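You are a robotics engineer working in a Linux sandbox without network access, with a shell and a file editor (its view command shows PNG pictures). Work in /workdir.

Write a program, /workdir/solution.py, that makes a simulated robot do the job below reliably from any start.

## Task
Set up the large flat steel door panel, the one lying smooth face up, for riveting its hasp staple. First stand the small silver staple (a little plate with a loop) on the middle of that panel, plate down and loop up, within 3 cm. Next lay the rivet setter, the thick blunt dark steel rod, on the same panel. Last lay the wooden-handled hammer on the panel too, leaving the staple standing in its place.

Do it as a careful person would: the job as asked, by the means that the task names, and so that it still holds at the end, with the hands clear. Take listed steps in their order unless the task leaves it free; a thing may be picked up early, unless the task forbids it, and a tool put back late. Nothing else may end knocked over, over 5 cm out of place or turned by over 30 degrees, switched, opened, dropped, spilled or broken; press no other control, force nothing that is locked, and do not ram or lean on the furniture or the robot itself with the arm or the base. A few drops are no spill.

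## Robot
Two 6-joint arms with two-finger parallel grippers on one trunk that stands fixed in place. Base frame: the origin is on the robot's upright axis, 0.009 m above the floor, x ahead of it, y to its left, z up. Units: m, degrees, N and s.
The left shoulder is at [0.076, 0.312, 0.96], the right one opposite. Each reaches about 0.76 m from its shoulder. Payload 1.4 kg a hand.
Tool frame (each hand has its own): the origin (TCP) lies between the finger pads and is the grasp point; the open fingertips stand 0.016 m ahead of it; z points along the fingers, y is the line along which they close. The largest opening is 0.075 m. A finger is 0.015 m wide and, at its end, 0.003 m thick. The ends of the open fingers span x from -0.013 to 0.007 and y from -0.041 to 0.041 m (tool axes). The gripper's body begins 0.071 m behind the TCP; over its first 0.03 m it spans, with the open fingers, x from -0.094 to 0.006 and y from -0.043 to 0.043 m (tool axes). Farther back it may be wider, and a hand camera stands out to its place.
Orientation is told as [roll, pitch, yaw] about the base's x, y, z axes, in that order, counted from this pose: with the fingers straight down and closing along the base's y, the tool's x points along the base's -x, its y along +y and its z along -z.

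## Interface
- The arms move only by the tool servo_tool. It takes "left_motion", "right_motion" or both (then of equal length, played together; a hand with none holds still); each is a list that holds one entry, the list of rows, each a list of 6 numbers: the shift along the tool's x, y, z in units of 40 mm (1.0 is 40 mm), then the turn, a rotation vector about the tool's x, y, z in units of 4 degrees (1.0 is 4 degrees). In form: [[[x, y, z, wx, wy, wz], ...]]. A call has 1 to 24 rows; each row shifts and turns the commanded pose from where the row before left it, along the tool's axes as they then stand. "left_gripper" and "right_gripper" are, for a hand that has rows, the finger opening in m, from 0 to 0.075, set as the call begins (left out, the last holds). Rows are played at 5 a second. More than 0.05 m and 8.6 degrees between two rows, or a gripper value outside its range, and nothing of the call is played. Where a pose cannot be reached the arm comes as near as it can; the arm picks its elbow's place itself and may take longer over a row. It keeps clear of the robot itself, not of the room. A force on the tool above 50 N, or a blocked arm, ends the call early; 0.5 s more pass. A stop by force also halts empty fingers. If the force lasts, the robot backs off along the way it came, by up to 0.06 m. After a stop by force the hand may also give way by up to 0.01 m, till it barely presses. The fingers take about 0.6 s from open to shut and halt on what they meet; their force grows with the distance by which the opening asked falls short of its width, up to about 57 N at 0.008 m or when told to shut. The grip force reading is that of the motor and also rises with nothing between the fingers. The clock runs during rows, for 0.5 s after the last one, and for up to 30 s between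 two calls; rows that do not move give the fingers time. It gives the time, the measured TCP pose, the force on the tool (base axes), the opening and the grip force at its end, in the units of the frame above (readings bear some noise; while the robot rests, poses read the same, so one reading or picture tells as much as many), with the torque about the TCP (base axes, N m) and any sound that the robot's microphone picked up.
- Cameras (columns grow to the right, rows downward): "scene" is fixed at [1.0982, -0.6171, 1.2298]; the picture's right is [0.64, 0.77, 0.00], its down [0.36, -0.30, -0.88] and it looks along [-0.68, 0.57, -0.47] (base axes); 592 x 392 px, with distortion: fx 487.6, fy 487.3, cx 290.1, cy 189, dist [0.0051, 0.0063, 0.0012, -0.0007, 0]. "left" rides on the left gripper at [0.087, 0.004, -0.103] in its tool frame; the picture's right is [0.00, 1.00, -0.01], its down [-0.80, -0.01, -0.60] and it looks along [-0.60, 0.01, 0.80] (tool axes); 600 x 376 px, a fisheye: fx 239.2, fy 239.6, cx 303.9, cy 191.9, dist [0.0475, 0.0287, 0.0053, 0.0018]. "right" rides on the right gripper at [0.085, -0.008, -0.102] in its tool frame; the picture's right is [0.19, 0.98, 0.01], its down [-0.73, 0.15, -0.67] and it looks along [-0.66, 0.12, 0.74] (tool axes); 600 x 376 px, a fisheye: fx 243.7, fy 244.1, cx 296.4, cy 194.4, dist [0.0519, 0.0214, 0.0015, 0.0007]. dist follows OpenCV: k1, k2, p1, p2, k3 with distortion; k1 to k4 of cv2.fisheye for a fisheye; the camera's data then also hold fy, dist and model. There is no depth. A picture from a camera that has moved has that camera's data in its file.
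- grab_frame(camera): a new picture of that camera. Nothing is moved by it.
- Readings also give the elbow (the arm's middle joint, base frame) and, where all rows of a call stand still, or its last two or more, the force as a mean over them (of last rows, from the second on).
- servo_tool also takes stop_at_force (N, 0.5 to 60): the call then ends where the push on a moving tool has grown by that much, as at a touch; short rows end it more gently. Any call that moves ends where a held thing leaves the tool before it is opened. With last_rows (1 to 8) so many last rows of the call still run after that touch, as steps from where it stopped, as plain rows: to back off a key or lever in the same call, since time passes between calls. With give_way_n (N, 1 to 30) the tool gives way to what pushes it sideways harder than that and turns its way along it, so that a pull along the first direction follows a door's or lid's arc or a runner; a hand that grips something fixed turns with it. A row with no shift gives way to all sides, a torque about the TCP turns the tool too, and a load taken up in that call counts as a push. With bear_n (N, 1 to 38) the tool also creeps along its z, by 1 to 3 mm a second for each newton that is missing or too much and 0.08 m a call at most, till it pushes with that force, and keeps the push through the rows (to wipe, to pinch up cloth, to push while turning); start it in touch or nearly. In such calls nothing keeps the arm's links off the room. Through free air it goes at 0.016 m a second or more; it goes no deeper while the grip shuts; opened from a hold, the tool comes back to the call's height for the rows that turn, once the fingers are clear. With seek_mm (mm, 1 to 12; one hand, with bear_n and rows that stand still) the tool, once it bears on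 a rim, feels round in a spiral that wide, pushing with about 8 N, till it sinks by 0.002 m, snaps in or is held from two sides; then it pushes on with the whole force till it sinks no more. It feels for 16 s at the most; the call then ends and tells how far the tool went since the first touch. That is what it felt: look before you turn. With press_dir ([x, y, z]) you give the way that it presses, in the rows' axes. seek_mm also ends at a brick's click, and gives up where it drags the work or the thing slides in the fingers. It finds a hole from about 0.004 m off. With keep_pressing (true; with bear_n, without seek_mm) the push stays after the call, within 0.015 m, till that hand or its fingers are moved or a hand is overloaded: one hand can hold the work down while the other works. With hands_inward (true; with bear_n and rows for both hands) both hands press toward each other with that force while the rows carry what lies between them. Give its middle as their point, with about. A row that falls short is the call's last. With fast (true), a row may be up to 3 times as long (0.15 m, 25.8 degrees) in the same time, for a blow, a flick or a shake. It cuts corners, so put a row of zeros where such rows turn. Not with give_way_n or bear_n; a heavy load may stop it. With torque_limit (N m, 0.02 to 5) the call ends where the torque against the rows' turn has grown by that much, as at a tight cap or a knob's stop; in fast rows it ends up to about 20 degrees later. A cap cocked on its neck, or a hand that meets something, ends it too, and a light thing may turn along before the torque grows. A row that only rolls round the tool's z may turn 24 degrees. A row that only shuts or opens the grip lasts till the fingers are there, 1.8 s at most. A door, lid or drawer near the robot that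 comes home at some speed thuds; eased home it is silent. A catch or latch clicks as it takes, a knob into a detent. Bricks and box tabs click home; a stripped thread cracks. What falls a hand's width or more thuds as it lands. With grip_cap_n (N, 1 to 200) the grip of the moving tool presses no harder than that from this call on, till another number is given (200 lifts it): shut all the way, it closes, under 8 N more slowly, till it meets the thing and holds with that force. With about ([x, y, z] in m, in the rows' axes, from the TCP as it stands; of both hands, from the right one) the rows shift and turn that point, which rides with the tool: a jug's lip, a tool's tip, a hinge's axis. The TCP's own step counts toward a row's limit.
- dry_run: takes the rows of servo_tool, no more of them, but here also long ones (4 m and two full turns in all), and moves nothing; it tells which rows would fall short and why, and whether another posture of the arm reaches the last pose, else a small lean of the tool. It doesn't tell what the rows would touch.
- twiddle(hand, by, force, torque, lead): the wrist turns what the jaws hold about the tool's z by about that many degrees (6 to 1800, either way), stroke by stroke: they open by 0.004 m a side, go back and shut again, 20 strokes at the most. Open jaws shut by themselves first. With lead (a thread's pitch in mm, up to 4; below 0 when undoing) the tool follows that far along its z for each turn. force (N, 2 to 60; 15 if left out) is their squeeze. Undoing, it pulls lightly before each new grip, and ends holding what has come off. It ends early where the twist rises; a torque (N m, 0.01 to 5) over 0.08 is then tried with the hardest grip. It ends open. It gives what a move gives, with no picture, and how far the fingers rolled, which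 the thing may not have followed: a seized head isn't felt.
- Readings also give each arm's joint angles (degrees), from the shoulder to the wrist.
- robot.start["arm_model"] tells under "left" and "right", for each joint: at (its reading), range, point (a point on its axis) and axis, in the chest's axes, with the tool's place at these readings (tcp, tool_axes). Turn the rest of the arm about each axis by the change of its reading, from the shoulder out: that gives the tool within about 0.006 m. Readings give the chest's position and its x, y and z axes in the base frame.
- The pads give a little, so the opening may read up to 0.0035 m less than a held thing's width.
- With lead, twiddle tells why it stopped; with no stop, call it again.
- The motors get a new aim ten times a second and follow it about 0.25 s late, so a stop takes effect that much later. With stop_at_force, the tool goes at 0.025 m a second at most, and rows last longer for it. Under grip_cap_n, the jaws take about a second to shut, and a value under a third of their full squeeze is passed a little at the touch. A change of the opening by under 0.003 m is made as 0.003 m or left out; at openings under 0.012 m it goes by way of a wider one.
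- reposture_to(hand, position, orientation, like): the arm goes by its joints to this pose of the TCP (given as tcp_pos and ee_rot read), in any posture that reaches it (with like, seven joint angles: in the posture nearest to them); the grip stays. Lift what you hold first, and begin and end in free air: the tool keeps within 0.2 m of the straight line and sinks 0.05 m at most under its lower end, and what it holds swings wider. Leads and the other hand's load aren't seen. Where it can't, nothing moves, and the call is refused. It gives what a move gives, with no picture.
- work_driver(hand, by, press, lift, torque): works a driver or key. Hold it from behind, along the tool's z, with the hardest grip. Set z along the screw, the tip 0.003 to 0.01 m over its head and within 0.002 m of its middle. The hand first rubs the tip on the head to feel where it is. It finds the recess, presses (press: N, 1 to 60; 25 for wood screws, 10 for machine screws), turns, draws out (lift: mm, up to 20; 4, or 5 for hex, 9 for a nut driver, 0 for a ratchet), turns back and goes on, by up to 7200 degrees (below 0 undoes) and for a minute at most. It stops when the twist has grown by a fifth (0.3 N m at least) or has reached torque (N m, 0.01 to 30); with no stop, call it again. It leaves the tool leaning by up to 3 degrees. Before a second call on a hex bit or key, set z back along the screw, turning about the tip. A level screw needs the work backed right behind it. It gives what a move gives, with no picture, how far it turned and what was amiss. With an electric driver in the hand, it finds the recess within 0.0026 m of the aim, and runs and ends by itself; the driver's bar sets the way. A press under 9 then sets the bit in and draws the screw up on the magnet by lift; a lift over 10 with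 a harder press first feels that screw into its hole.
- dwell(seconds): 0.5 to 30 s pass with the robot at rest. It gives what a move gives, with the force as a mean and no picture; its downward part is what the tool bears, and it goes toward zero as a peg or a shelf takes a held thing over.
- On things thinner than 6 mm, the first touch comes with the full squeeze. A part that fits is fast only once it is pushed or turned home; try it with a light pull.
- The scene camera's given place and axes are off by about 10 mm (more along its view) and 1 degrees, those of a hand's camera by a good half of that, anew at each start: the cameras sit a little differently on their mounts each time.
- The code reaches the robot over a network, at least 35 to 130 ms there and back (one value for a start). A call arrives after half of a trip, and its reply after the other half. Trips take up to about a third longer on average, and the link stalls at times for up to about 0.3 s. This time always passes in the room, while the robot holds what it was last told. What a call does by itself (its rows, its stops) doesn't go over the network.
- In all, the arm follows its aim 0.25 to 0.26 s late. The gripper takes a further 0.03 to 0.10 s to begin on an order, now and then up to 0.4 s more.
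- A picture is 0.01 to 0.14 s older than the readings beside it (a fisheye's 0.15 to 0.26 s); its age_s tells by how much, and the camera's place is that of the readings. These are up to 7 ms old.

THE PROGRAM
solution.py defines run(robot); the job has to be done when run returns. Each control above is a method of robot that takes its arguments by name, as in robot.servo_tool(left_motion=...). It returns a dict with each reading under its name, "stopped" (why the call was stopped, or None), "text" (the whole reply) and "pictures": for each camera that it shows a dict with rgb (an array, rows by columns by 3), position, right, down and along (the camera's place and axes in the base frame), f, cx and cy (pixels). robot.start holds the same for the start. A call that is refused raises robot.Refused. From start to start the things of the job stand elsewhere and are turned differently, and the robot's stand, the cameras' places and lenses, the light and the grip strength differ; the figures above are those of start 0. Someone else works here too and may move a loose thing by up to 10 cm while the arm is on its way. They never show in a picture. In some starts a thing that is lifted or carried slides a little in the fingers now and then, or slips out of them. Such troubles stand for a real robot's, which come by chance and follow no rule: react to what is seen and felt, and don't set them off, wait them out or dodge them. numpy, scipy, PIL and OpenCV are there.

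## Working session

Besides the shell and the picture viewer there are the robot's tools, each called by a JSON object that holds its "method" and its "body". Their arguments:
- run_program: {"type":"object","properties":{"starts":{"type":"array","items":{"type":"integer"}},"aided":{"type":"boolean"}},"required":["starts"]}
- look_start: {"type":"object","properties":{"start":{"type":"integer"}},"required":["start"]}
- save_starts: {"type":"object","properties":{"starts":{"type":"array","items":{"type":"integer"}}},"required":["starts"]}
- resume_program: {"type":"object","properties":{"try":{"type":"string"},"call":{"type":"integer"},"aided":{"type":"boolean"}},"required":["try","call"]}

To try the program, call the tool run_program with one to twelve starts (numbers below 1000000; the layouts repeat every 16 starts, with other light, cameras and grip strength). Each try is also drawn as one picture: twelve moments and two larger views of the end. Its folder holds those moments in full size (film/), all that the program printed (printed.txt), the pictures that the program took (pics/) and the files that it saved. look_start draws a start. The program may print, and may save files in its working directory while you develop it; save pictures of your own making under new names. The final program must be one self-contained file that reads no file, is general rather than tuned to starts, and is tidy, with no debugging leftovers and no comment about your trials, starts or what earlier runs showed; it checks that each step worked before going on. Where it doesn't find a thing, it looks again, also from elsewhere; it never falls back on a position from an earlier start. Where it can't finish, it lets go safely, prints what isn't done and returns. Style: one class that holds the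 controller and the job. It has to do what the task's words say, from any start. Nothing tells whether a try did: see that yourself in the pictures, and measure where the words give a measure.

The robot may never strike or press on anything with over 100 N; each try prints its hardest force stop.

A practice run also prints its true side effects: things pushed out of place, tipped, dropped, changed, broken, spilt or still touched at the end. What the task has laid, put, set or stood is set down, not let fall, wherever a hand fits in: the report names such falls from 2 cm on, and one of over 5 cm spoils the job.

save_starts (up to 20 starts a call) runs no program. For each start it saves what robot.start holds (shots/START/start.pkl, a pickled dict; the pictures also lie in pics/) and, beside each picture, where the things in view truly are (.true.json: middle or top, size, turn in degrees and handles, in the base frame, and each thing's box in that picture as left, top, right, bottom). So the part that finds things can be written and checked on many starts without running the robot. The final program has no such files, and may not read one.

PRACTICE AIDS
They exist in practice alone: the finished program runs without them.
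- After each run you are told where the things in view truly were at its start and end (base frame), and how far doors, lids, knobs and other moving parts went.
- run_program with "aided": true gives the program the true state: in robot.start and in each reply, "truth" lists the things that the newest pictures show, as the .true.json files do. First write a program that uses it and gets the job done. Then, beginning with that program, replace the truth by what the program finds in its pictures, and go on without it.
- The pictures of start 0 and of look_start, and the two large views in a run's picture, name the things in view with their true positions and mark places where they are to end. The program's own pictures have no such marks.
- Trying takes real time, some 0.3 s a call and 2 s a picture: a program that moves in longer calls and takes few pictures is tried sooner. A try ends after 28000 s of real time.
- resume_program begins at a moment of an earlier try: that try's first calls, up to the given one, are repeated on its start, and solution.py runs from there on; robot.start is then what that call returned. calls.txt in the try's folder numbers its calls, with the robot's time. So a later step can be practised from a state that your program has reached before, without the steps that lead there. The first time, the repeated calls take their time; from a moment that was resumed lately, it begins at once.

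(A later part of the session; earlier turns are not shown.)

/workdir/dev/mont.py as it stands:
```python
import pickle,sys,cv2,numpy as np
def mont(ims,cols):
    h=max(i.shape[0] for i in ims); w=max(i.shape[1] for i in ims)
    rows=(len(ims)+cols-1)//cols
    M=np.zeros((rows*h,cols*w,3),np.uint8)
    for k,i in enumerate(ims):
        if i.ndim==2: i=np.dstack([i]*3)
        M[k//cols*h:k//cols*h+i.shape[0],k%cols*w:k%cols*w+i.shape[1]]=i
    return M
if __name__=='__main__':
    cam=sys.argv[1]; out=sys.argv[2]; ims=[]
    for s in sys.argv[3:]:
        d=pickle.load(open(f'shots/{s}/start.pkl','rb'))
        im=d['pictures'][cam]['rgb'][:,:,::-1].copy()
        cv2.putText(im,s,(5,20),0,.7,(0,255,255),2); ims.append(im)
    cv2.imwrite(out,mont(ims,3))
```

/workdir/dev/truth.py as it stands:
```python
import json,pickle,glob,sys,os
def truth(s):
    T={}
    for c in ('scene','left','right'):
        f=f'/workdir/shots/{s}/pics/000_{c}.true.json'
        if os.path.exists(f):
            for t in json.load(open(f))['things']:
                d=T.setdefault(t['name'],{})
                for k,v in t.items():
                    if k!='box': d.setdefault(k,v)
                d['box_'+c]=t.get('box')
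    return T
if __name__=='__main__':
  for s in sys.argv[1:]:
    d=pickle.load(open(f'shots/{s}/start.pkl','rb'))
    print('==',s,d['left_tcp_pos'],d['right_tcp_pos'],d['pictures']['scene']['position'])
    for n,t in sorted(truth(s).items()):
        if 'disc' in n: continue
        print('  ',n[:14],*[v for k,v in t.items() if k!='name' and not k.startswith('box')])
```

{"method": "save_starts", "body": {"starts": [16,17,18,19,20,21,22,23,24,25,26,27,28,29,30,31,42,43,58,59]}}

```text
shots/16: start.pkl, 
shots/17: start.pkl, pics/000_scene.true.json, pics/000_right.true.json, pics/000_left.true.json
shots/18: start.pkl, pics/000_scene.true.json, pics/000_right.true.json, pics/000_left.true.json
shots/19: start.pkl, pics/000_scene.true.json, pics/000_right.true.json, pics/000_left.true.json
shots/20: start.pkl, pics/000_scene.true.json, pics/000_right.true.json, pics/000_left.true.json
shots/21: start.pkl, pics/000_scene.true.json, pics/000_right.true.json, pics/000_left.true.json
shots/22: start.pkl, pics/000_scene.true.json, pics/000_right.true.json, pics/000_left.true.json
shots/23: start.pkl, pics/000_scene.true.json, pics/000_right.true.json, pics/000_left.true.json
shots/24: start.pkl, pics/000_scene.true.json, pics/000_right.true.json, pics/000_left.true.json
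shots/25: start.pkl, pics/000_scene.true.json, pics/000_right.true.json, pics/000_left.true.json
shots/26: start.pkl, pics/000_scene.true.json, pics/000_right.true.json, pics/000_left.true.json
shots/27: start.pkl, pics/000_scene.true.json, pics/000_right.true.json, pics/000_left.true.json
shots/28: start.pkl, pics/000_scene.true.json, pics/000_right.true.json, pics/000_left.true.json
shots/29: start.pkl, pics/000_scene.true.json, pics/000_right.true.json, pics/000_left.true.json
shots/30: start.pkl, pics/000_scene.true.json, pics/000_right.true.json, pics/000_left.true.json
shots/31: start.pkl, pics/000_scene.true.json, pics/000_right.true.json, pics/000_left.true.json
shots/42: start.pkl, pics/000_scene.true.json, pics/000_right.true.json, pics/000_left.true.json
shots/43: start.pkl, pics/000_scene.true.json, pics/000_right.true.json, pics/000_left.true.json
shots/58: start.pkl, pics/000_scene.true.json, pics/000_right.true.json, pics/000_left.true.json
shots/59: start.pkl, pics/000_scene.true.json, pics/000_right.true.json, pics/000_left.true.json
```

```bash
cd /workdir; python3 dev/truth.py $(seq 16 31) 42 43 58 59 | grep -E "==|hamm|staple|snap|cabinet" | cut -c1-200;  python3 dev/mont.py scene dev/a.png 16 17 22 24 26 27 42 43 58
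```

```text
== 16 [0.3864, 0.243, 0.9396] [0.2653, -0.0607, 0.959] [1.2437 0.1914 1.2487]
== 17 [0.2986, 0.5544, 0.9536] [0.2599, -0.079, 0.9882] [ 1.2906 -0.4465  1.2236]
   ball-pein hamm [0.513, -0.389, 0.76] [0.273, 0.094, 0.028] 75.0 2 [0.742, 0.777]
   hasp staple [0.395, 0.29, 0.758] [0.028, 0.021, 0.02] -41.0 0 [0.748, 0.768]
   rivet snap [0.555, 0.342, 0.762] [0.034, 0.032, 0.083] -86.0 87 [0.738, 0.785]
   steel cabinet  [0.539, 0.014, 0.763] [0.502, 0.301, 0.031] -86.0 0 [0.748, 0.778]
== 18 [0.3615, 0.2899, 0.9511] [0.3242, -0.0788, 0.9511] [1.2808 0.8732 1.3908]
   ball-pein hamm [0.446, -0.291, 0.759] [0.274, 0.095, 0.029] -15.0 2 [0.741, 0.777]
   hasp staple [0.462, 0.46, 0.758] [0.029, 0.021, 0.02] 67.0 0 [0.748, 0.768]
   rivet snap [0.516, 0.399, 0.762] [0.034, 0.033, 0.084] -86.0 87 [0.738, 0.785]
   steel cabinet  [0.501, 0.069, 0.763] [0.505, 0.302, 0.031] -86.0 0 [0.748, 0.778]
== 19 [0.3175, 0.2353, 1.0053] [0.2683, -0.0543, 0.9892] [1.1412 0.5596 1.0702]
   ball-pein hamm [0.425, -0.334, 0.767] [0.279, 0.097, 0.029] -8.0 2 [0.749, 0.786]
   hasp staple [0.32, 0.468, 0.766] [0.029, 0.021, 0.021] -63.0 0 [0.755, 0.776]
   rivet snap [0.503, 0.378, 0.77] [0.035, 0.033, 0.085] -86.0 87 [0.746, 0.794]
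   steel cabinet  [0.485, 0.043, 0.771] [0.515, 0.308, 0.031] -86.0 0 [0.755, 0.787]
== 20 [0.2728, 0.1908, 1.0188] [0.2641, -0.068, 1.0122] [1.2164 0.2402 1.163 ]
   ball-pein hamm [0.452, -0.324, 0.753] [0.273, 0.094, 0.028] -7.0 2 [0.735, 0.771]
   hasp staple [0.352, 0.37, 0.751] [0.028, 0.021, 0.02] -35.0 0 [0.741, 0.762]
   rivet snap [0.494, 0.331, 0.755] [0.034, 0.032, 0.083] -83.0 87 [0.732, 0.779]
   steel cabinet  [0.495, 0.003, 0.756] [0.503, 0.301, 0.031] -83.0 0 [0.741, 0.772]
== 21 [0.257, 0.4707, 1.0044] [0.2597, -0.0858, 1.0054] [ 1.4801 -0.1551  1.2424]
   ball-pein hamm [0.477, -0.496, 0.81] [0.297, 0.103, 0.031] 17.0 2 [0.791, 0.83]
   hasp staple [0.515, 0.408, 0.809] [0.031, 0.023, 0.022] 96.0 0 [0.798, 0.82]
   rivet snap [0.604, 0.307, 0.813] [0.037, 0.035, 0.091] -91.0 87 [0.787, 0.839]
   steel cabinet  [0.532, -0.075, 0.814] [0.547, 0.327, 0.033] -102.0 0 [0.798, 0.831]
== 22 [0.2575, 0.4622, 1.0329] [0.3972, -0.3034, 0.8847] [ 1.3892 -0.4333  1.2719]
   ball-pein hamm [0.598, -0.436, 0.839] [0.301, 0.104, 0.031] 11.0 2 [0.819, 0.858]
   hasp staple [0.492, 0.263, 0.837] [0.031, 0.023, 0.022] 174.0 0 [0.826, 0.848]
   rivet snap [0.665, 0.319, 0.841] [0.038, 0.036, 0.092] -85.0 87 [0.815, 0.867]
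   steel cabinet  [0.652, -0.042, 0.843] [0.555, 0.332, 0.034] -85.0 0 [0.826, 0.86]
== 23 [0.3466, 0.3055, 0.9665] [0.2716, -0.0215, 0.9658] [ 1.2791 -0.2235  1.2092]
   ball-pein hamm [0.385, -0.327, 0.77] [0.28, 0.097, 0.029] 7.0 3 [0.749, 0.791]
   hasp staple [0.417, 0.459, 0.771] [0.029, 0.021, 0.021] -25.0 0 [0.761, 0.782]
   rivet snap [0.531, 0.375, 0.775] [0.035, 0.033, 0.086] -84.0 87 [0.751, 0.799]
   steel cabinet  [0.528, 0.038, 0.777] [0.515, 0.308, 0.031] -84.0 0 [0.761, 0.792]
== 24 [0.339, 0.5226, 0.886] [0.3808, -0.407, 0.8751] [ 0.6279 -1.0223  1.421 ]
   ball-pein hamm [0.391, -0.533, 0.865] [0.31, 0.107, 0.032] 12.0 2 [0.845, 0.885]
   hasp staple [0.443, 0.355, 0.863] [0.032, 0.024, 0.023] 149.0 0 [0.851, 0.875]
   rivet snap [0.597, 0.267, 0.867] [0.039, 0.037, 0.095] -97.0 87 [0.841, 0.894]
   steel cabinet  [0.486, -0.08, 0.869] [0.572, 0.342, 0.035] -98.0 0 [0.851, 0.886]
== 25 [0.2699, 0.4517, 1.0234] [0.2469, -0.1173, 1.0249] [ 1.1297 -0.6835  1.1541]
   ball-pein hamm [0.36, -0.445, 0.83] [0.3, 0.104, 0.031] -22.0 2 [0.81, 0.849]
   hasp staple [0.472, 0.289, 0.828] [0.031, 0.023, 0.022] 124.0 0 [0.817, 0.839]
   rivet snap [0.568, 0.276, 0.832] [0.037, 0.036, 0.092] -97.0 87 [0.806, 0.858]
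   steel cabinet  [0.483, -0.075, 0.834] [0.554, 0.331, 0.034] -97.0 0 [0.817, 0.851]
== 26 [0.3978, 0.2997, 0.8849] [0.397, -0.3015, 0.8844] [ 1.3785 -0.1709  1.3276]
   ball-pein hamm [0.455, -0.435, 0.846] [0.304, 0.105, 0.032] 6.0 2 [0.826, 0.866]
   hasp staple [0.434, 0.3, 0.844] [0.032, 0.023, 0.023] -72.0 0 [0.833, 0.856]
   rivet snap [0.541, 0.351, 0.849] [0.038, 0.036, 0.093] -86.0 87 [0.822, 0.875]
   steel cabinet  [0.551, 0.007, 0.85] [0.56, 0.335, 0.034] 4.0 0 [0.833, 0.867]
== 27 [0.2823, 0.1762, 1.027] [0.259, -0.0894, 1.0269] [0.7872 0.7884 1.3632]
   ball-pein hamm [0.44, -0.439, 0.831] [0.299, 0.104, 0.031] 20.0 2 [0.812, 0.851]
   hasp staple [0.457, 0.44, 0.83] [0.031, 0.023, 0.022] 7.0 0 [0.819, 0.841]
   rivet snap [0.537, 0.338, 0.834] [0.037, 0.036, 0.092] -88.0 87 [0.808, 0.86]
   steel cabinet  [0.51, -0.021, 0.836] [0.552, 0.33, 0.034] -88.0 0 [0.819, 0.852]
== 28 [0.3284, 0.2203, 0.9822] [0.3216, -0.0894, 0.9619] [ 1.318  -0.0491  1.18  ]
   ball-pein hamm [0.449, -0.343, 0.769] [0.276, 0.096, 0.029] 24.0 2 [0.751, 0.787]
   hasp staple [0.416, 0.433, 0.768] [0.029, 0.021, 0.021] 17.0 0 [0.758, 0.778]
   rivet snap [0.532, 0.37, 0.772] [0.034, 0.033, 0.085] -87.0 87 [0.748, 0.796]
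   steel cabinet  [0.51, 0.038, 0.773] [0.509, 0.305, 0.031] -87.0 0 [0.758, 0.789]
== 29 [0.2295, 0.4992, 0.9806] [0.2691, -0.0456, 0.9956] [ 1.282  -0.3963  1.0529]
   ball-pein hamm [0.502, -0.335, 0.747] [0.27, 0.093, 0.028] 11.0 2 [0.729, 0.765]
   hasp staple [0.507, 0.421, 0.746] [0.028, 0.021, 0.02] -39.0 0 [0.735, 0.756]
   rivet snap [0.563, 0.366, 0.749] [0.034, 0.032, 0.083] -87.0 87 [0.726, 0.773]
   steel cabinet  [0.524, 0.047, 0.751] [0.498, 0.298, 0.03] -85.0 0 [0.735, 0.766]
== 30 [0.2782, 0.5724, 0.9393] [0.2688, -0.0414, 0.9387] [0.9481 0.8147 1.2091]
   ball-pein hamm [0.444, -0.338, 0.747] [0.268, 0.093, 0.028] 0.0 2 [0.73, 0.764]
   hasp staple [0.351, 0.481, 0.745] [0.028, 0.021, 0.02] -100.0 0 [0.735, 0.756]
   rivet snap [0.493, 0.347, 0.749] [0.033, 0.032, 0.082] -88.0 87 [0.726, 0.772]
   steel cabinet  [0.47, 0.025, 0.751] [0.494, 0.296, 0.03] -87.0 0 [0.735, 0.766]
== 31 [0.2808, 0.1835, 1.0119] [0.2681, -0.0488, 1.0127] [1.3571 0.1279 1.276 ]
   ball-pein hamm [0.522, -0.442, 0.818] [0.298, 0.103, 0.031] 19.0 2 [0.798, 0.837]
   hasp staple [0.387, 0.4, 0.816] [0.031, 0.023, 0.022] -115.0 0 [0.805, 0.827]
   rivet snap [0.563, 0.359, 0.82] [0.037, 0.035, 0.091] -86.0 87 [0.794, 0.846]
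   steel cabinet  [0.548, 0.001, 0.822] [0.549, 0.329, 0.033] -86.0 0 [0.805, 0.838]
== 42 [0.3975, 0.3034, 0.885] [0.3973, -0.2991, 0.8843] [ 1.5347 -0.7982  1.1965]
   ball-pein hamm [0.455, -0.435, 0.846] [0.304, 0.105, 0.032] 6.0 2 [0.826, 0.866]
   hasp staple [0.434, 0.3, 0.844] [0.032, 0.023, 0.023] -72.0 0 [0.833, 0.856]
   rivet snap [0.541, 0.351, 0.849] [0.038, 0.036, 0.093] -86.0 87 [0.822, 0.875]
   steel cabinet  [0.551, 0.007, 0.85] [0.56, 0.335, 0.034] 4.0 0 [0.833, 0.867]
== 43 [0.2928, 0.1622, 1.0269] [0.2518, -0.103, 1.0267] [1.0006 0.7321 1.1842]
   ball-pein hamm [0.44, -0.439, 0.831] [0.299, 0.104, 0.031] 20.0 2 [0.812, 0.851]
   hasp staple [0.457, 0.44, 0.83] [0.031, 0.023, 0.022] 7.0 0 [0.819, 0.841]
   rivet snap [0.536, 0.339, 0.834] [0.037, 0.036, 0.092] -88.0 87 [0.808, 0.86]
   steel cabinet  [0.51, -0.021, 0.836] [0.552, 0.33, 0.034] -88.0 0 [0.819, 0.852]
== 58 [0.3977, 0.3007, 0.8855] [0.3972, -0.2992, 0.8843] [ 1.4019 -0.1953  1.2407]
   ball-pein hamm [0.455, -0.435, 0.846] [0.304, 0.105, 0.032] 6.0 2 [0.826, 0.866]
   hasp staple [0.434, 0.3, 0.844] [0.032, 0.023, 0.023] -72.0 0 [0.833, 0.856]
   rivet snap [0.541, 0.351, 0.849] [0.038, 0.036, 0.093] -86.0 87 [0.822, 0.875]
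   steel cabinet  [0.551, 0.007, 0.85] [0.56, 0.335, 0.034] 4.0 0 [0.833, 0.867]
== 59 [0.298, 0.1517, 1.0272] [0.3983, -0.3003, 0.8842] [ 1.0779 -0.7312  1.2508]
   ball-pein hamm [0.44, -0.439, 0.831] [0.299, 0.104, 0.031] 20.0 2 [0.812, 0.851]
   hasp staple [0.457, 0.44, 0.83] [0.031, 0.023, 0.022] 7.0 0 [0.819, 0.841]
   rivet snap [0.536, 0.339, 0.834] [0.037, 0.036, 0.092] -88.0 87 [0.808, 0.86]
   steel cabinet  [0.51, -0.021, 0.836] [0.552, 0.33, 0.034] -88.0 0 [0.819, 0.852]
```

```bash
cd /workdir; python3 dev/mont.py left dev/a.png 1 3 5 6 8 10;  python3 dev/mont.py right dev/b.png 1 3 5 6 8 10; python3 -c "
import cv2,numpy as np
cv2.imwrite('dev/a.png',np.vstack([cv2.imread('dev/a.png'),cv2.imread('dev/b.png')]))"; pip list 2>/dev/null; which gcc g++ cc
```

```text
which: no gcc in (/usr/local/sbin:/usr/local/bin:/usr/sbin:/usr/bin:/sbin:/bin)
which: no g++ in (/usr/local/sbin:/usr/local/bin:/usr/sbin:/usr/bin:/sbin:/bin)
which: no cc in (/usr/local/sbin:/usr/local/bin:/usr/sbin:/usr/bin:/sbin:/bin)
```

View /workdir/dev/a.png

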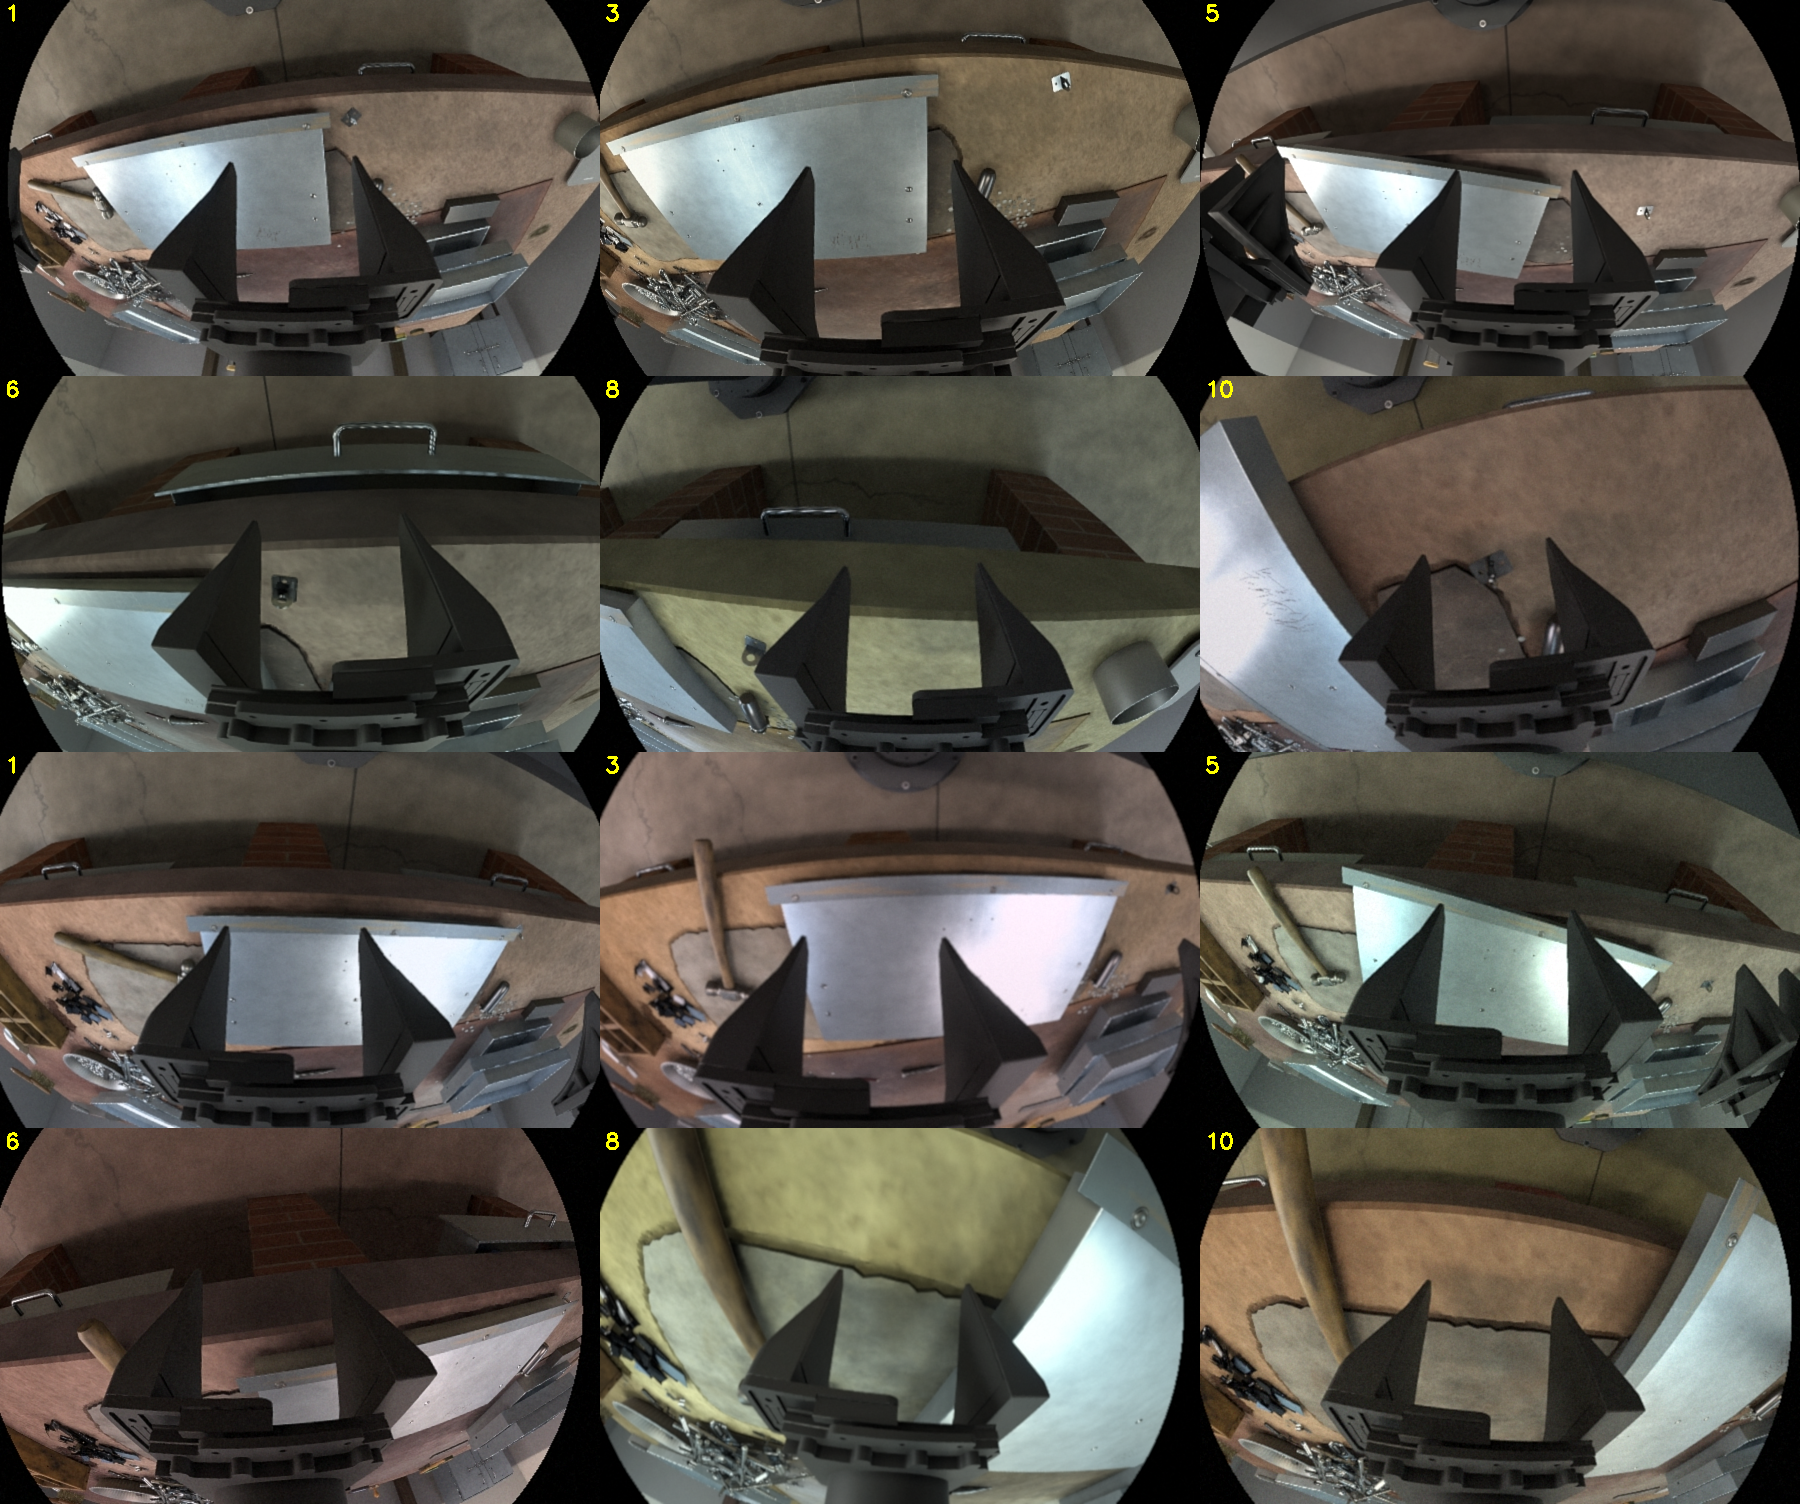

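```bash
cd /workdir
cat > solution.py <<'E'
import numpy as np, pickle, time
from scipy.spatial.transform import Rotation as Rot
DOWN=np.diag([-1.,1,-1])
def ori(r,p,y): return Rot.from_euler('xyz',[r,p,y],degrees=True).as_matrix()@DOWN
class J:
    def __init__(s,robot): s.r=robot; s.s=robot.start; s.log=[]
    def pose(s,h): return np.array(s.s[h+'_tcp_pos']),ori(*s.s[h+'_ee_rot'])
    def rows(s,h,p,R,n):
        p0,R0=s.pose(h); w=Rot.from_matrix(R0.T@R).as_rotvec()/n; out=[]
        for i in range(n):
            Ri=R0@Rot.from_rotvec(w*i).as_matrix()
            out.append([*(Ri.T@(np.array(p)-p0)/n/.04),*(np.degrees(w)/4)])
        return [[[float(v) for v in r] for r in out]]
    def go(s,goals,step=.03,**kw):
        n=1
        for h,(p,R) in goals.items():
            p0,R0=s.pose(h)
            n=max(n,int(np.ceil(np.linalg.norm(np.array(p)-p0)/step)),int(np.ceil(np.degrees(Rot.from_matrix(R0.T@R).magnitude())/6)))
        n=min(n,24)
        t=time.time()
        s.s=s.r.servo_tool(**{h+'_motion':s.rows(h,p,R,n) for h,(p,R) in goals.items()},**kw)
        for h,(p,R) in goals.items():
            print(h,'goal',np.round(p,4),'got',s.s[h+'_tcp_pos'],s.s[h+'_ee_rot'],'F',s.s[h+'_wrist_force'],s.s[h+'_joint angles'],s.s['stopped'],list(s.s['pictures']),round(time.time()-t,2))
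    def pic(s,c,tag):
        t=time.time()
        r=s.r.grab_frame(camera=c)
        s.log.append(dict(tag=tag,cam=c,pic=dict(r['pictures'][c]),truth=r.get('truth'),state={k:v for k,v in s.s.items() if k not in('pictures',)}))
        print('pic',time.time()-t,list(r.keys()))
def run(robot):
    j=J(robot)
    j.go({h:(j.pose(h)[0]*[1,1,0]+[0,0,1.02],ori(0,0,0)) for h in('left','right')})
    print(j.s['text'])
    for k in range(2):
        j.go({'left':([.3,.2,1.15],ori(0,-20,0)),'right':([.3,-.2,1.15],ori(0,-20,0))})
    for c in('left','right','scene'): j.pic(c,'a')
    j.go({'left':([.3,.4,1.15],ori(0,-20,0)),'right':([.3,-.4,1.15],ori(0,-20,0))},left_gripper=0.,right_gripper=0.)
    for c in('left','right','scene'): j.pic(c,'b')
    for k in range(3):
        j.go({'left':([.45,.36,.98],ori(0,0,0)),'right':([.45,-.4,.98],ori(0,0,0))},left_gripper=0.075,right_gripper=0.075)
    for c in('left','right'): j.pic(c,'c')
    for k in range(2):
        j.s=robot.servo_tool(left_motion=[[[0]*6]*2]); print('zero',j.s['left_tcp_pos'],j.s['left_wrist_force'])
    j.go({'left':([.47,.36,.85],ori(0,0,0)),'right':([.5,-.4,.85],ori(0,0,0))})
    for c in('left','right'): j.pic(c,'d')
    j.go({'left':([.474,.322,.79],ori(0,0,0)),'right':([.55,-.41,.79],ori(0,0,0))})
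    for c in('left','right','scene'): j.pic(c,'e')
    j.go({'left':([.474,.45,.79],ori(0,0,0))})
    j.go({'left':([.474,.45,.76],ori(0,0,0))},left_gripper=.03)
    for k in range(14):
        j.s=robot.servo_tool(left_motion=[[[0,0,.1,0,0,0],[0]*6,[0]*6]]); print('step',j.s['left_tcp_pos'],j.s['left_ee_rot'],j.s['left_wrist_force'],j.s['stopped'])
        if j.s['left_wrist_force'][2]>20: break
    for c in('left','scene'): j.pic(c,'f')
    j.go({'left':([.474,.45,.78],ori(0,0,0))})
    j.go({'left':([.474,.45,.70],ori(0,0,0))},step=.005,stop_at_force=6)
    print(j.s['text'])
    j.s=robot.servo_tool(left_motion=[[[0]*6]*2]); print('zero',j.s['left_tcp_pos'],j.s['left_wrist_force'])
    j.go({'left':([.474,.45,.85],ori(0,0,0))})
    print(robot.dry_run(left_motion=[[[-8,0,0,0,0,0]]]))
    pickle.dump(j.log,open('log.pkl','wb'))
E
```

```text
(no output)
```

{"method": "run_program", "body": {"starts": [0], "aided": true}}

```text
start 0: the program ran to its end; ended at 36 s after 47 calls; force stops 0; side effects: none; picture: runs/003_start0/film.png
truly, at the start (base frame, m): hasp staple middle [0.474, 0.322, 0.723], turned -60.0 degrees; steel cabinet door panel middle [0.539, 0.013, 0.728], turned -90.0 degrees; rivet snap middle [0.577, 0.331, 0.727], turned -90.0 degrees; ball-pein hammer middle [0.475, -0.412, 0.724], turned 4.0 degrees; small tin middle [0.455, 0.765, 0.741], turned -90.0 degrees
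truly, at the end (base frame, m): hasp staple middle [0.474, 0.322, 0.723], turned -60.0 degrees; steel cabinet door panel middle [0.539, 0.013, 0.728], turned -90.0 degrees; rivet snap middle [0.577, 0.331, 0.727], turned -90.0 degrees; ball-pein hammer middle [0.475, -0.412, 0.724], turned 4.0 degrees; black hinge middle [0.564, -0.533, 0.719], turned -148.0 degrees; hinge leaf middle [0.565, -0.535, 0.717], turned to 0.0 degrees (shut 0.0, open -180.0); black hinge middle [0.574, -0.531, 0.714], turned -150.0 degrees; hinge leaf middle [0.577, -0.537, 0.723], turned to -87.0 degrees (shut 0.0, open -180.0); hinge leaf middle [0.608, -0.522, 0.719], turned to 0.0 degrees (shut 0.0, open -180.0); hinge leaf middle [0.55, -0.546, 0.719], turned to 0.0 degrees (shut 0.0, open -180.0); black hinge middle [0.624, -0.509, 0.716], turned -147.0 degrees; black hinge middle [0.61, -0.522, 0.717], turned -112.0 degrees; black hinge middle [0.552, -0.547, 0.717], turned -137.0 degrees; hinge leaf middle [0.534, -0.555, 0.719], turned to 0.0 degrees (shut 0.0, open -180.0); black hinge middle [0.563, -0.552, 0.721], turned -35.0 degrees; hinge leaf middle [0.561, -0.554, 0.723], turned to 0.0 degrees (shut 0.0, open -180.0)
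truly, parts that move: hinge leaf turns from 0 (shut) to -180 (open) degrees: 0 at the start, 0 to 0 on the way, 0 at the end; hinge leaf turns from 0 (shut) to -180 (open) degrees: 0 at the start, 0 to 0 on the way, 0 at the end; hinge leaf turns from 0 (shut) to -180 (open) degrees: 0 at the start, 0 to 0 on the way, 0 at the end; hinge leaf turns from 0 (shut) to -180 (open) degrees: -87 at the start, -87 to -87 on the way, -87 at the end; hinge leaf turns from 0 (shut) to -180 (open) degrees: -58.5 at the start, -58.5 to -58.5 on the way, -58.5 at the end; hinge leaf turns from 0 (shut) to -180 (open) degrees: 0 at the start, 0 to 0 on the way, 0 at the end; hinge leaf turns from 0 (shut) to -180 (open) degrees: 0 at the start, 0 to 0 on the way, 0 at the end
0.028, 0.02, 0.02], 'yaw': -60.0, 'tilt': 0, 'foot_top_z': [0.713, 0.733]}, {'name': 'steel cabinet door panel', 'centre': [0.539, 0.013, 0.728], 'size': [0.491, 0.294, 0.03], 'yaw': -90.0, 'tilt': 0, 'foot_top_z': [0.713, 0.743]}, {'name': 'rivet snap', 'centre': [0.577, 0.331, 0.727], 'size': [0.033, 0.032, 0.081], 'yaw': -90.0, 'tilt': 87, 'foot_top_z': [0.704, 0.75]}, {'name': 'ball-pein hammer', 'centre': [0.475, -0.412, 0.724], 'size': [0.266, 0.092, 0.028], 'yaw': 4.0, 'tilt': 2, 'foot_top_z': [0.707, 0.742]}, {'name': 'black hinge', 'centre': [0.564, -0.533, 0.719], 'size': [0.026, 0.016, 0.002], 'yaw': -148.0, 'tilt': 13, 'foot_top_z': [0.715, 0.723]}, {'name': 'hinge leaf', 'centre': [0.565, -0.535, 0.717], 'moves': 'turns', 'axis': [-0.82, -0.52, -0.23], 'pivot': [0.561, -0.528, 0.718], 'now': 0.0, 'shut_open': [0.0, -180.0]}, {'name': 'black hinge', 'centre': [0.574, -0.531, 0.714], 'size': [0.026, 0.016, 0.002], 'yaw': -150.0, 'tilt': 180, 'foot_top_z': [0.713, 0.715]}, {'name': 'hinge leaf', 'centre':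 [0.577, -0.537, 0.723], 'moves': 'turns', 'axis': [-0.87, -0.5, 0.0], 'pivot': [0.577, -0.536, 0.715], 'now': -87.0, 'shut_open': [0.0, -180.0]}, {'name': 'hinge leaf', 'centre': [0.608, -0.522, 0.719], 'moves': 'turns', 'axis': [-0.37, -0.92, -0.16], 'pivot': [0.615, -0.525, 0.719], 'now': 0.0, 'shut_open': [0.0, -180.0]}, {'name': 'hinge leaf', 'centre': [0.55, -0.546, 0.719], 'moves': 'turns', 'axis': [-0.71, -0.66, -0.24], 'pivot': [0.556, -0.552, 0.718], 'now': 0.0, 'shut_open': [0.0, -180.0]}, {'name': 'black hinge', 'centre': [0.624, -0.509, 0.716], 'size': [0.026, 0.016, 0.002], 'yaw': -147.0, 'tilt': 0, 'foot_top_z': [0.715, 0.717]}, {'name': 'black hinge', 'centre': [0.61, -0.522, 0.717], 'size': [0.026, 0.016, 0.002], 'yaw': -112.0, 'tilt': 169, 'foot_top_z': [0.713, 0.721]}, {'name': 'black hinge', 'centre': [0.552, -0.547, 0.717], 'size': [0.026, 0.016, 0.002], 'yaw': -137.0, 'tilt': 166, 'foot_top_z': [0.713, 0.721]}, {'name': 'hinge leaf', 'centre': [0.534, -0.555, 0.719], 'moves': 'turns', 'axis': [-0.74, -0.64, -0.23], 'pivot': [0.539, -0.561, 0.718], 'now': 0.0, 'shut_open': [0.0, -180.0]}, {'name': 'black hinge', 'centre': [0.563, -0.552, 0.721], 'size': [0.026, 0.016, 0.002], 'yaw': -35.0, 'tilt': 163, 'foot_top_z': [0.716, 0.726]}, {'name': 'hinge leaf', 'centre': [0.561, -0.554, 0.723], 'moves': 'turns', 'axis': [0.81, -0.57, -0.13], 'pivot': [0.566, -0.548, 0.724], 'now': 0.0, 'shut_open': [0.0, -180.0]}], 'pictures': {}}
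```

```bash
cd /workdir; ls runs/003_start0 runs/003_start0/pics; cut -c1-420 runs/003_start0/printed.txt | grep -v "^pic" | grep -v "^right_\|^chest\|^left_elbow"; grep "^pic" runs/003_start0/printed.txt | head -1; head -12 runs/003_start0/calls.txt | cut -c1-200
```

```text
runs/003_start0:
calls.txt
film
film.png
log.pkl
pics
printed.txt
solution.py

runs/003_start0/pics:
000_left.json
000_left.png
000_right.json
000_right.png
000_scene.json
000_scene.png
004_left.json
004_left.png
005_right.json
005_right.png
006_scene.json
006_scene.png
008_left.json
008_left.png
009_right.json
009_right.png
010_scene.json
010_scene.png
014_left.json
014_left.png
015_right.json
015_right.png
020_left.json
020_left.png
021_right.json
021_right.png
023_left.json
023_left.png
024_right.json
024_right.png
025_scene.json
025_scene.png
045_left.json
045_left.png
046_scene.json
046_scene.png
left goal [0.2494 0.4826 1.02  ] got [0.2497, 0.4823, 1.0192] [0.2, -0.2, -0.1] F [-2.9, -2.0, -2.9] [-37.9, 5.6, 0.0, 89.7, 84.4, 90.0, -37.9] None [] 0.73
right goal [ 0.318  -0.0986  1.02  ] got [0.317, -0.1, 1.0177] [0.3, -0.1, 0.3] F [-4.7, -4.7, -2.7] [33.5, 20.7, 0.0, 71.4, 87.6, 89.8, 33.3] None [] 0.73
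t: 1.0
left_tcp_pos: [0.2497, 0.4823, 1.0192]
left_ee_rot: [0.2, -0.2, -0.1]
left_wrist_force: [-2.9, -2.0, -2.9]
left_torque: [0.06, -0.05, -0.01]
left_gripper_width: 0.0749
left_gripper_force: 0.0
left_joint angles: [-37.9, 5.6, 0.0, 89.7, 84.4, 90.0, -37.9]
right hand out of reach, approached as far as the arm can: row 2 (row 2: joint 4 at its end (1 is at the shoulder); short by 0.004 m and 0.0 degrees)
left joints allow a turn about the tool's z of: [80.0, -170.0]
right joints allow a turn about the tool's z of: [80.0, -20.0]
left goal [0.3  0.2  1.15] got [0.2596, 0.434, 1.0406] [-0.4, -3.0, -0.1] F [-1.1, 1.2, -2.7] [-29.9, 0.5, 0.0, 89.7, 87.3, 88.2, -30.0] None [] 0.72
right goal [ 0.3  -0.2   1.15] got [0.3159, -0.1094, 1.0308] [0.7, -2.9, -0.1] F [6.1, 4.1, 3.2] [32.9, 17.4, 0.0, 72.3, 87.5, 91.0, 33.0] None [] 0.72
left goal [0.3  0.2  1.15] got [0.2651, 0.4087, 1.0522] [0.4, -5.5, 0.0] F [2.8, 2.7, 2.9] [-24.8, -2.5, 0.0, 89.8, 87.7, 88.0, -24.7] None [] 0.61
right goal [ 0.3  -0.2   1.15] got [0.3138, -0.1155, 1.0367] [0.3, -3.9, -0.2] F [5.1, 3.9, 3.8] [32.6, 15.8, 0.0, 72.9, 87.8, 91.9, 32.7] None [] 0.61
left goal [0.3  0.4  1.15] got [0.2654, 0.4072, 1.0525] [0.2, -5.6, 0.1] F [0.2, 1.2, -0.1] [-24.6, -2.7, 0.0, 89.8, 87.7, 87.8, -24.4] None [] 0.91
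right goal [ 0.3  -0.4   1.15] got [0.314, -0.142, 1.0478] [0.5, -5.7, 0.0] F [2.4, 3.2, 1.7] [29.1, 11.7, 0.0, 75.3, 87.8, 92.3, 29.0] None [] 0.91
left goal [0.45 0.36 0.98] got [0.4446, 0.3592, 0.9805] [-0.2, -0.9, -0.2] F [-7.9, -0.5, -3.6] [-7.9, 37.9, 0.0, 53.6, 87.5, 89.7, -8.1] None [] 1.64
right goal [ 0.45 -0.4   0.98] got [0.4378, -0.3851, 0.9859] [-0.5, -1.6, 0.0] F [-6.1, 1.6, -2.5] [-11.3, 36.5, 0.0, 54.6, 87.2, 90.2, -11.4] None [] 1.64
left goal [0.45 0.36 0.98] got [0.4447, 0.3592, 0.9805] [-0.2, -1.0, -0.2] F [-6.3, 0.3, -2.8] [-7.9, 37.9, 0.0, 53.6, 87.5, 89.7, -8.2] None [] 0.52
right goal [ 0.45 -0.4   0.98] got [0.4393, -0.387, 0.984] [-0.5, -1.5, 0.1] F [-3.2, 1.1, -0.5] [-11.5, 37.1, 0.0, 54.1, 87.2, 90.2, -11.7] None [] 0.52
left goal [0.45 0.36 0.98] got [0.4452, 0.3586, 0.9795] [-0.2, -0.9, -0.2] F [-6.0, 0.2, -2.7] [-7.9, 38.1, 0.0, 53.5, 87.5, 89.7, -8.1] None [] 0.5
right goal [ 0.45 -0.4   0.98] got [0.4396, -0.3897, 0.9822] [-0.5, -1.3, 0.1] F [-4.1, 2.1, -1.6] [-11.9, 37.5, 0.0, 53.9, 87.2, 90.2, -11.9] None [] 0.5
zero [0.4452, 0.3586, 0.9796] [-7.0, -0.7, -3.0]
zero [0.4452, 0.3586, 0.9796] [-6.4, 0.5, -2.0]
left goal [0.47 0.36 0.85] got [0.4722, 0.3628, 0.8544] [0.2, -0.4, 0.1] F [-1.6, 0.7, 2.4] [-7.8, 46.3, 0.0, 68.3, 65.0, 90.1, -7.7] None [] 0.99
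right goal [ 0.5  -0.4   0.85] got [0.4981, -0.4, 0.8525] [0.1, 0.4, 0.0] F [-5.9, 0.5, -0.1] [-11.7, 57.3, 0.0, 48.8, 74.3, 90.0, -11.7] None [] 0.99
left goal [0.474 0.322 0.79 ] got [0.4736, 0.3346, 0.8117] [0.1, -0.2, 0.0] F [-1.5, 0.8, 1.7] [-4.3, 49.0, 0.0, 73.5, 57.3, 90.1, -4.3] None [] 0.76
right goal [ 0.55 -0.41  0.79] got [0.5337, -0.4091, 0.8081] [0.1, -0.2, -0.2] F [1.2, -0.9, -1.1] [-11.9, 78.4, 0.0, 17.3, 84.1, 89.9, -11.7] None [] 0.76
left goal [0.474 0.45  0.79 ] got [0.4719, 0.4473, 0.7882] [0.1, 0.2, 0.2] F [-9.4, -4.4, 0.6] [-17.9, 56.4, 0.0, 65.4, 58.4, 90.2, -17.7] None [] 0.91
left goal [0.474 0.45  0.76 ] got [0.4737, 0.45, 0.7603] [0.0, 0.4, -0.1] F [-2.5, -1.7, 2.6] [-18.1, 59.9, 0.0, 65.4, 55.1, 90.1, -18.2] None [] 0.82
step [0.4748, 0.4504, 0.7577] [0.1, 0.1, -0.2] [-3.0, -1.3, 0.7] None
step [0.4759, 0.451, 0.7537] [0.1, -0.1, -0.2] [0.2, -0.7, 1.5] None
step [0.476, 0.4511, 0.7502] [0.1, 0.0, -0.2] [-1.2, -1.0, 2.3] None
step [0.4761, 0.4509, 0.7462] [0.2, -0.2, -0.2] [-0.4, 0.0, 2.0] None
step [0.4763, 0.451, 0.7424] [0.2, -0.1, -0.2] [-2.4, -0.3, 1.7] None
step [0.4767, 0.451, 0.7383] [0.2, -0.2, -0.2] [0.1, 0.3, 2.8] None
step [0.4761, 0.4509, 0.7339] [0.2, -0.1, -0.2] [-1.2, -0.3, 1.1] None
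step [0.4762, 0.4511, 0.7303] [0.2, -0.2, -0.2] [0.1, -1.1, 1.4] None
step [0.4767, 0.4513, 0.729] [0.2, -0.2, -0.2] [-2.2, -1.8, 3.4] None
step [0.4767, 0.4513, 0.7288] [0.2, -0.2, -0.2] [-5.0, -0.6, 3.9] None
step [0.4767, 0.4513, 0.7286] [0.2, -0.2, -0.2] [-5.1, -2.5, 5.7] None
step [0.4766, 0.4513, 0.7283] [0.2, -0.1, -0.2] [-6.1, -1.9, 8.1] None
step [0.4767, 0.4514, 0.7281] [0.1, 0.0, -0.2] [-6.2, -2.2, 9.9] None
step [0.4766, 0.4514, 0.7279] [0.1, 0.0, -0.2] [-3.4, -1.1, 10.8] None
left goal [0.474 0.45  0.78 ] got [0.4645, 0.447, 0.7434] [-0.4, 1.7, 0.0] F [4.3, 0.8, -2.7] [-18.1, 60.8, 0.0, 68.0, 52.9, 90.1, -18.1] None [] 0.69
left goal [0.474 0.45  0.7  ] got [0.4657, 0.447, 0.7433] [-0.4, 1.5, 0.0] F [1.8, 0.2, 0.0] [-18.1, 60.9, 0.0, 67.7, 53.0, 90.1, -18.1] stopped in row 2 (left hand): the force on the tool changed by as much as was asked; the commanded pose now lies on the row's line, as far along as the tool got [] 0.65
t: 34.0
left_tcp_pos: [0.4657, 0.447, 0.7433]
left_ee_rot: [-0.4, 1.5, 0.0]
left_wrist_force: [1.8, 0.2, 0.0]
left_torque: [-0.03, -0.02, 0.02]
left_gripper_width: 0.0304
left_gripper_force: 0.0
left_joint angles: [-18.1, 60.9, 0.0, 67.7, 53.0, 90.1, -18.1]
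left joints allow a turn about the tool's z of: [100.0, -140.0]
stopped in row 2 (left hand): the force on the tool changed by as much as was asked; the commanded pose now lies on the row's line, as far along as the tool got
zero [0.4657, 0.447, 0.7433] [2.2, 1.2, 0.0]
left goal [0.474 0.45  0.85 ] got [0.4724, 0.4477, 0.8407] [-0.3, 1.4, -0.1] F [7.4, 3.1, -1.8] [-17.9, 54.7, 0.0, 56.5, 70.2, 90.1, -18.0] None [] 0.93
{'stopped': None, 'text': 'left hand would fall short: row 1 (row 1: joint 4 at its end (1 is at the shoulder); short by 0.281 m and 0.0 degrees; no clear posture reaches the last pose from here)', 'left hand would fall short': 'row 1 (row 1: joint 4 at its end (1 is at the shoulder); short by 0.281 m and 0.0 degrees; no clear posture reaches the last pose from here)', 'truth': [{'name': 'hasp staple', 'centre': [0.4
pic 0.8140215873718262 ['stopped', 'text', 'taken', 'truth', 'pictures']
1 1.0 s servo_tool
2 1.9 s servo_tool
3 2.7 s servo_tool
4 2.7 s grab_frame
5 2.8 s grab_frame
6 2.8 s grab_frame
7 4.1 s servo_tool
8 4.1 s grab_frame
9 4.2 s grab_frame
10 4.2 s grab_frame
11 6.8 s servo_tool
12 7.5 s servo_tool
```

```bash
cd /workdir; python3 -c "
import pickle,cv2,sys,glob
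sys.path.insert(0,'dev')
from mont import mont
L=pickle.load(open(glob.glob('runs/003_start0/**/log.pkl',recursive=True)[0],'rb'))
ims=[]
for l in L:
    if l['cam']=='scene' and l['tag'] in 'abe': continue
    im=l['pic']['rgb'][:,:,::-1].copy(); cv2.putText(im,l['tag']+l['cam'],(5,20),0,.6,(0,255,255),1); ims.append(im)
cv2.imwrite('dev/a.png',mont(ims,3))"
```

```text
(no output)
```

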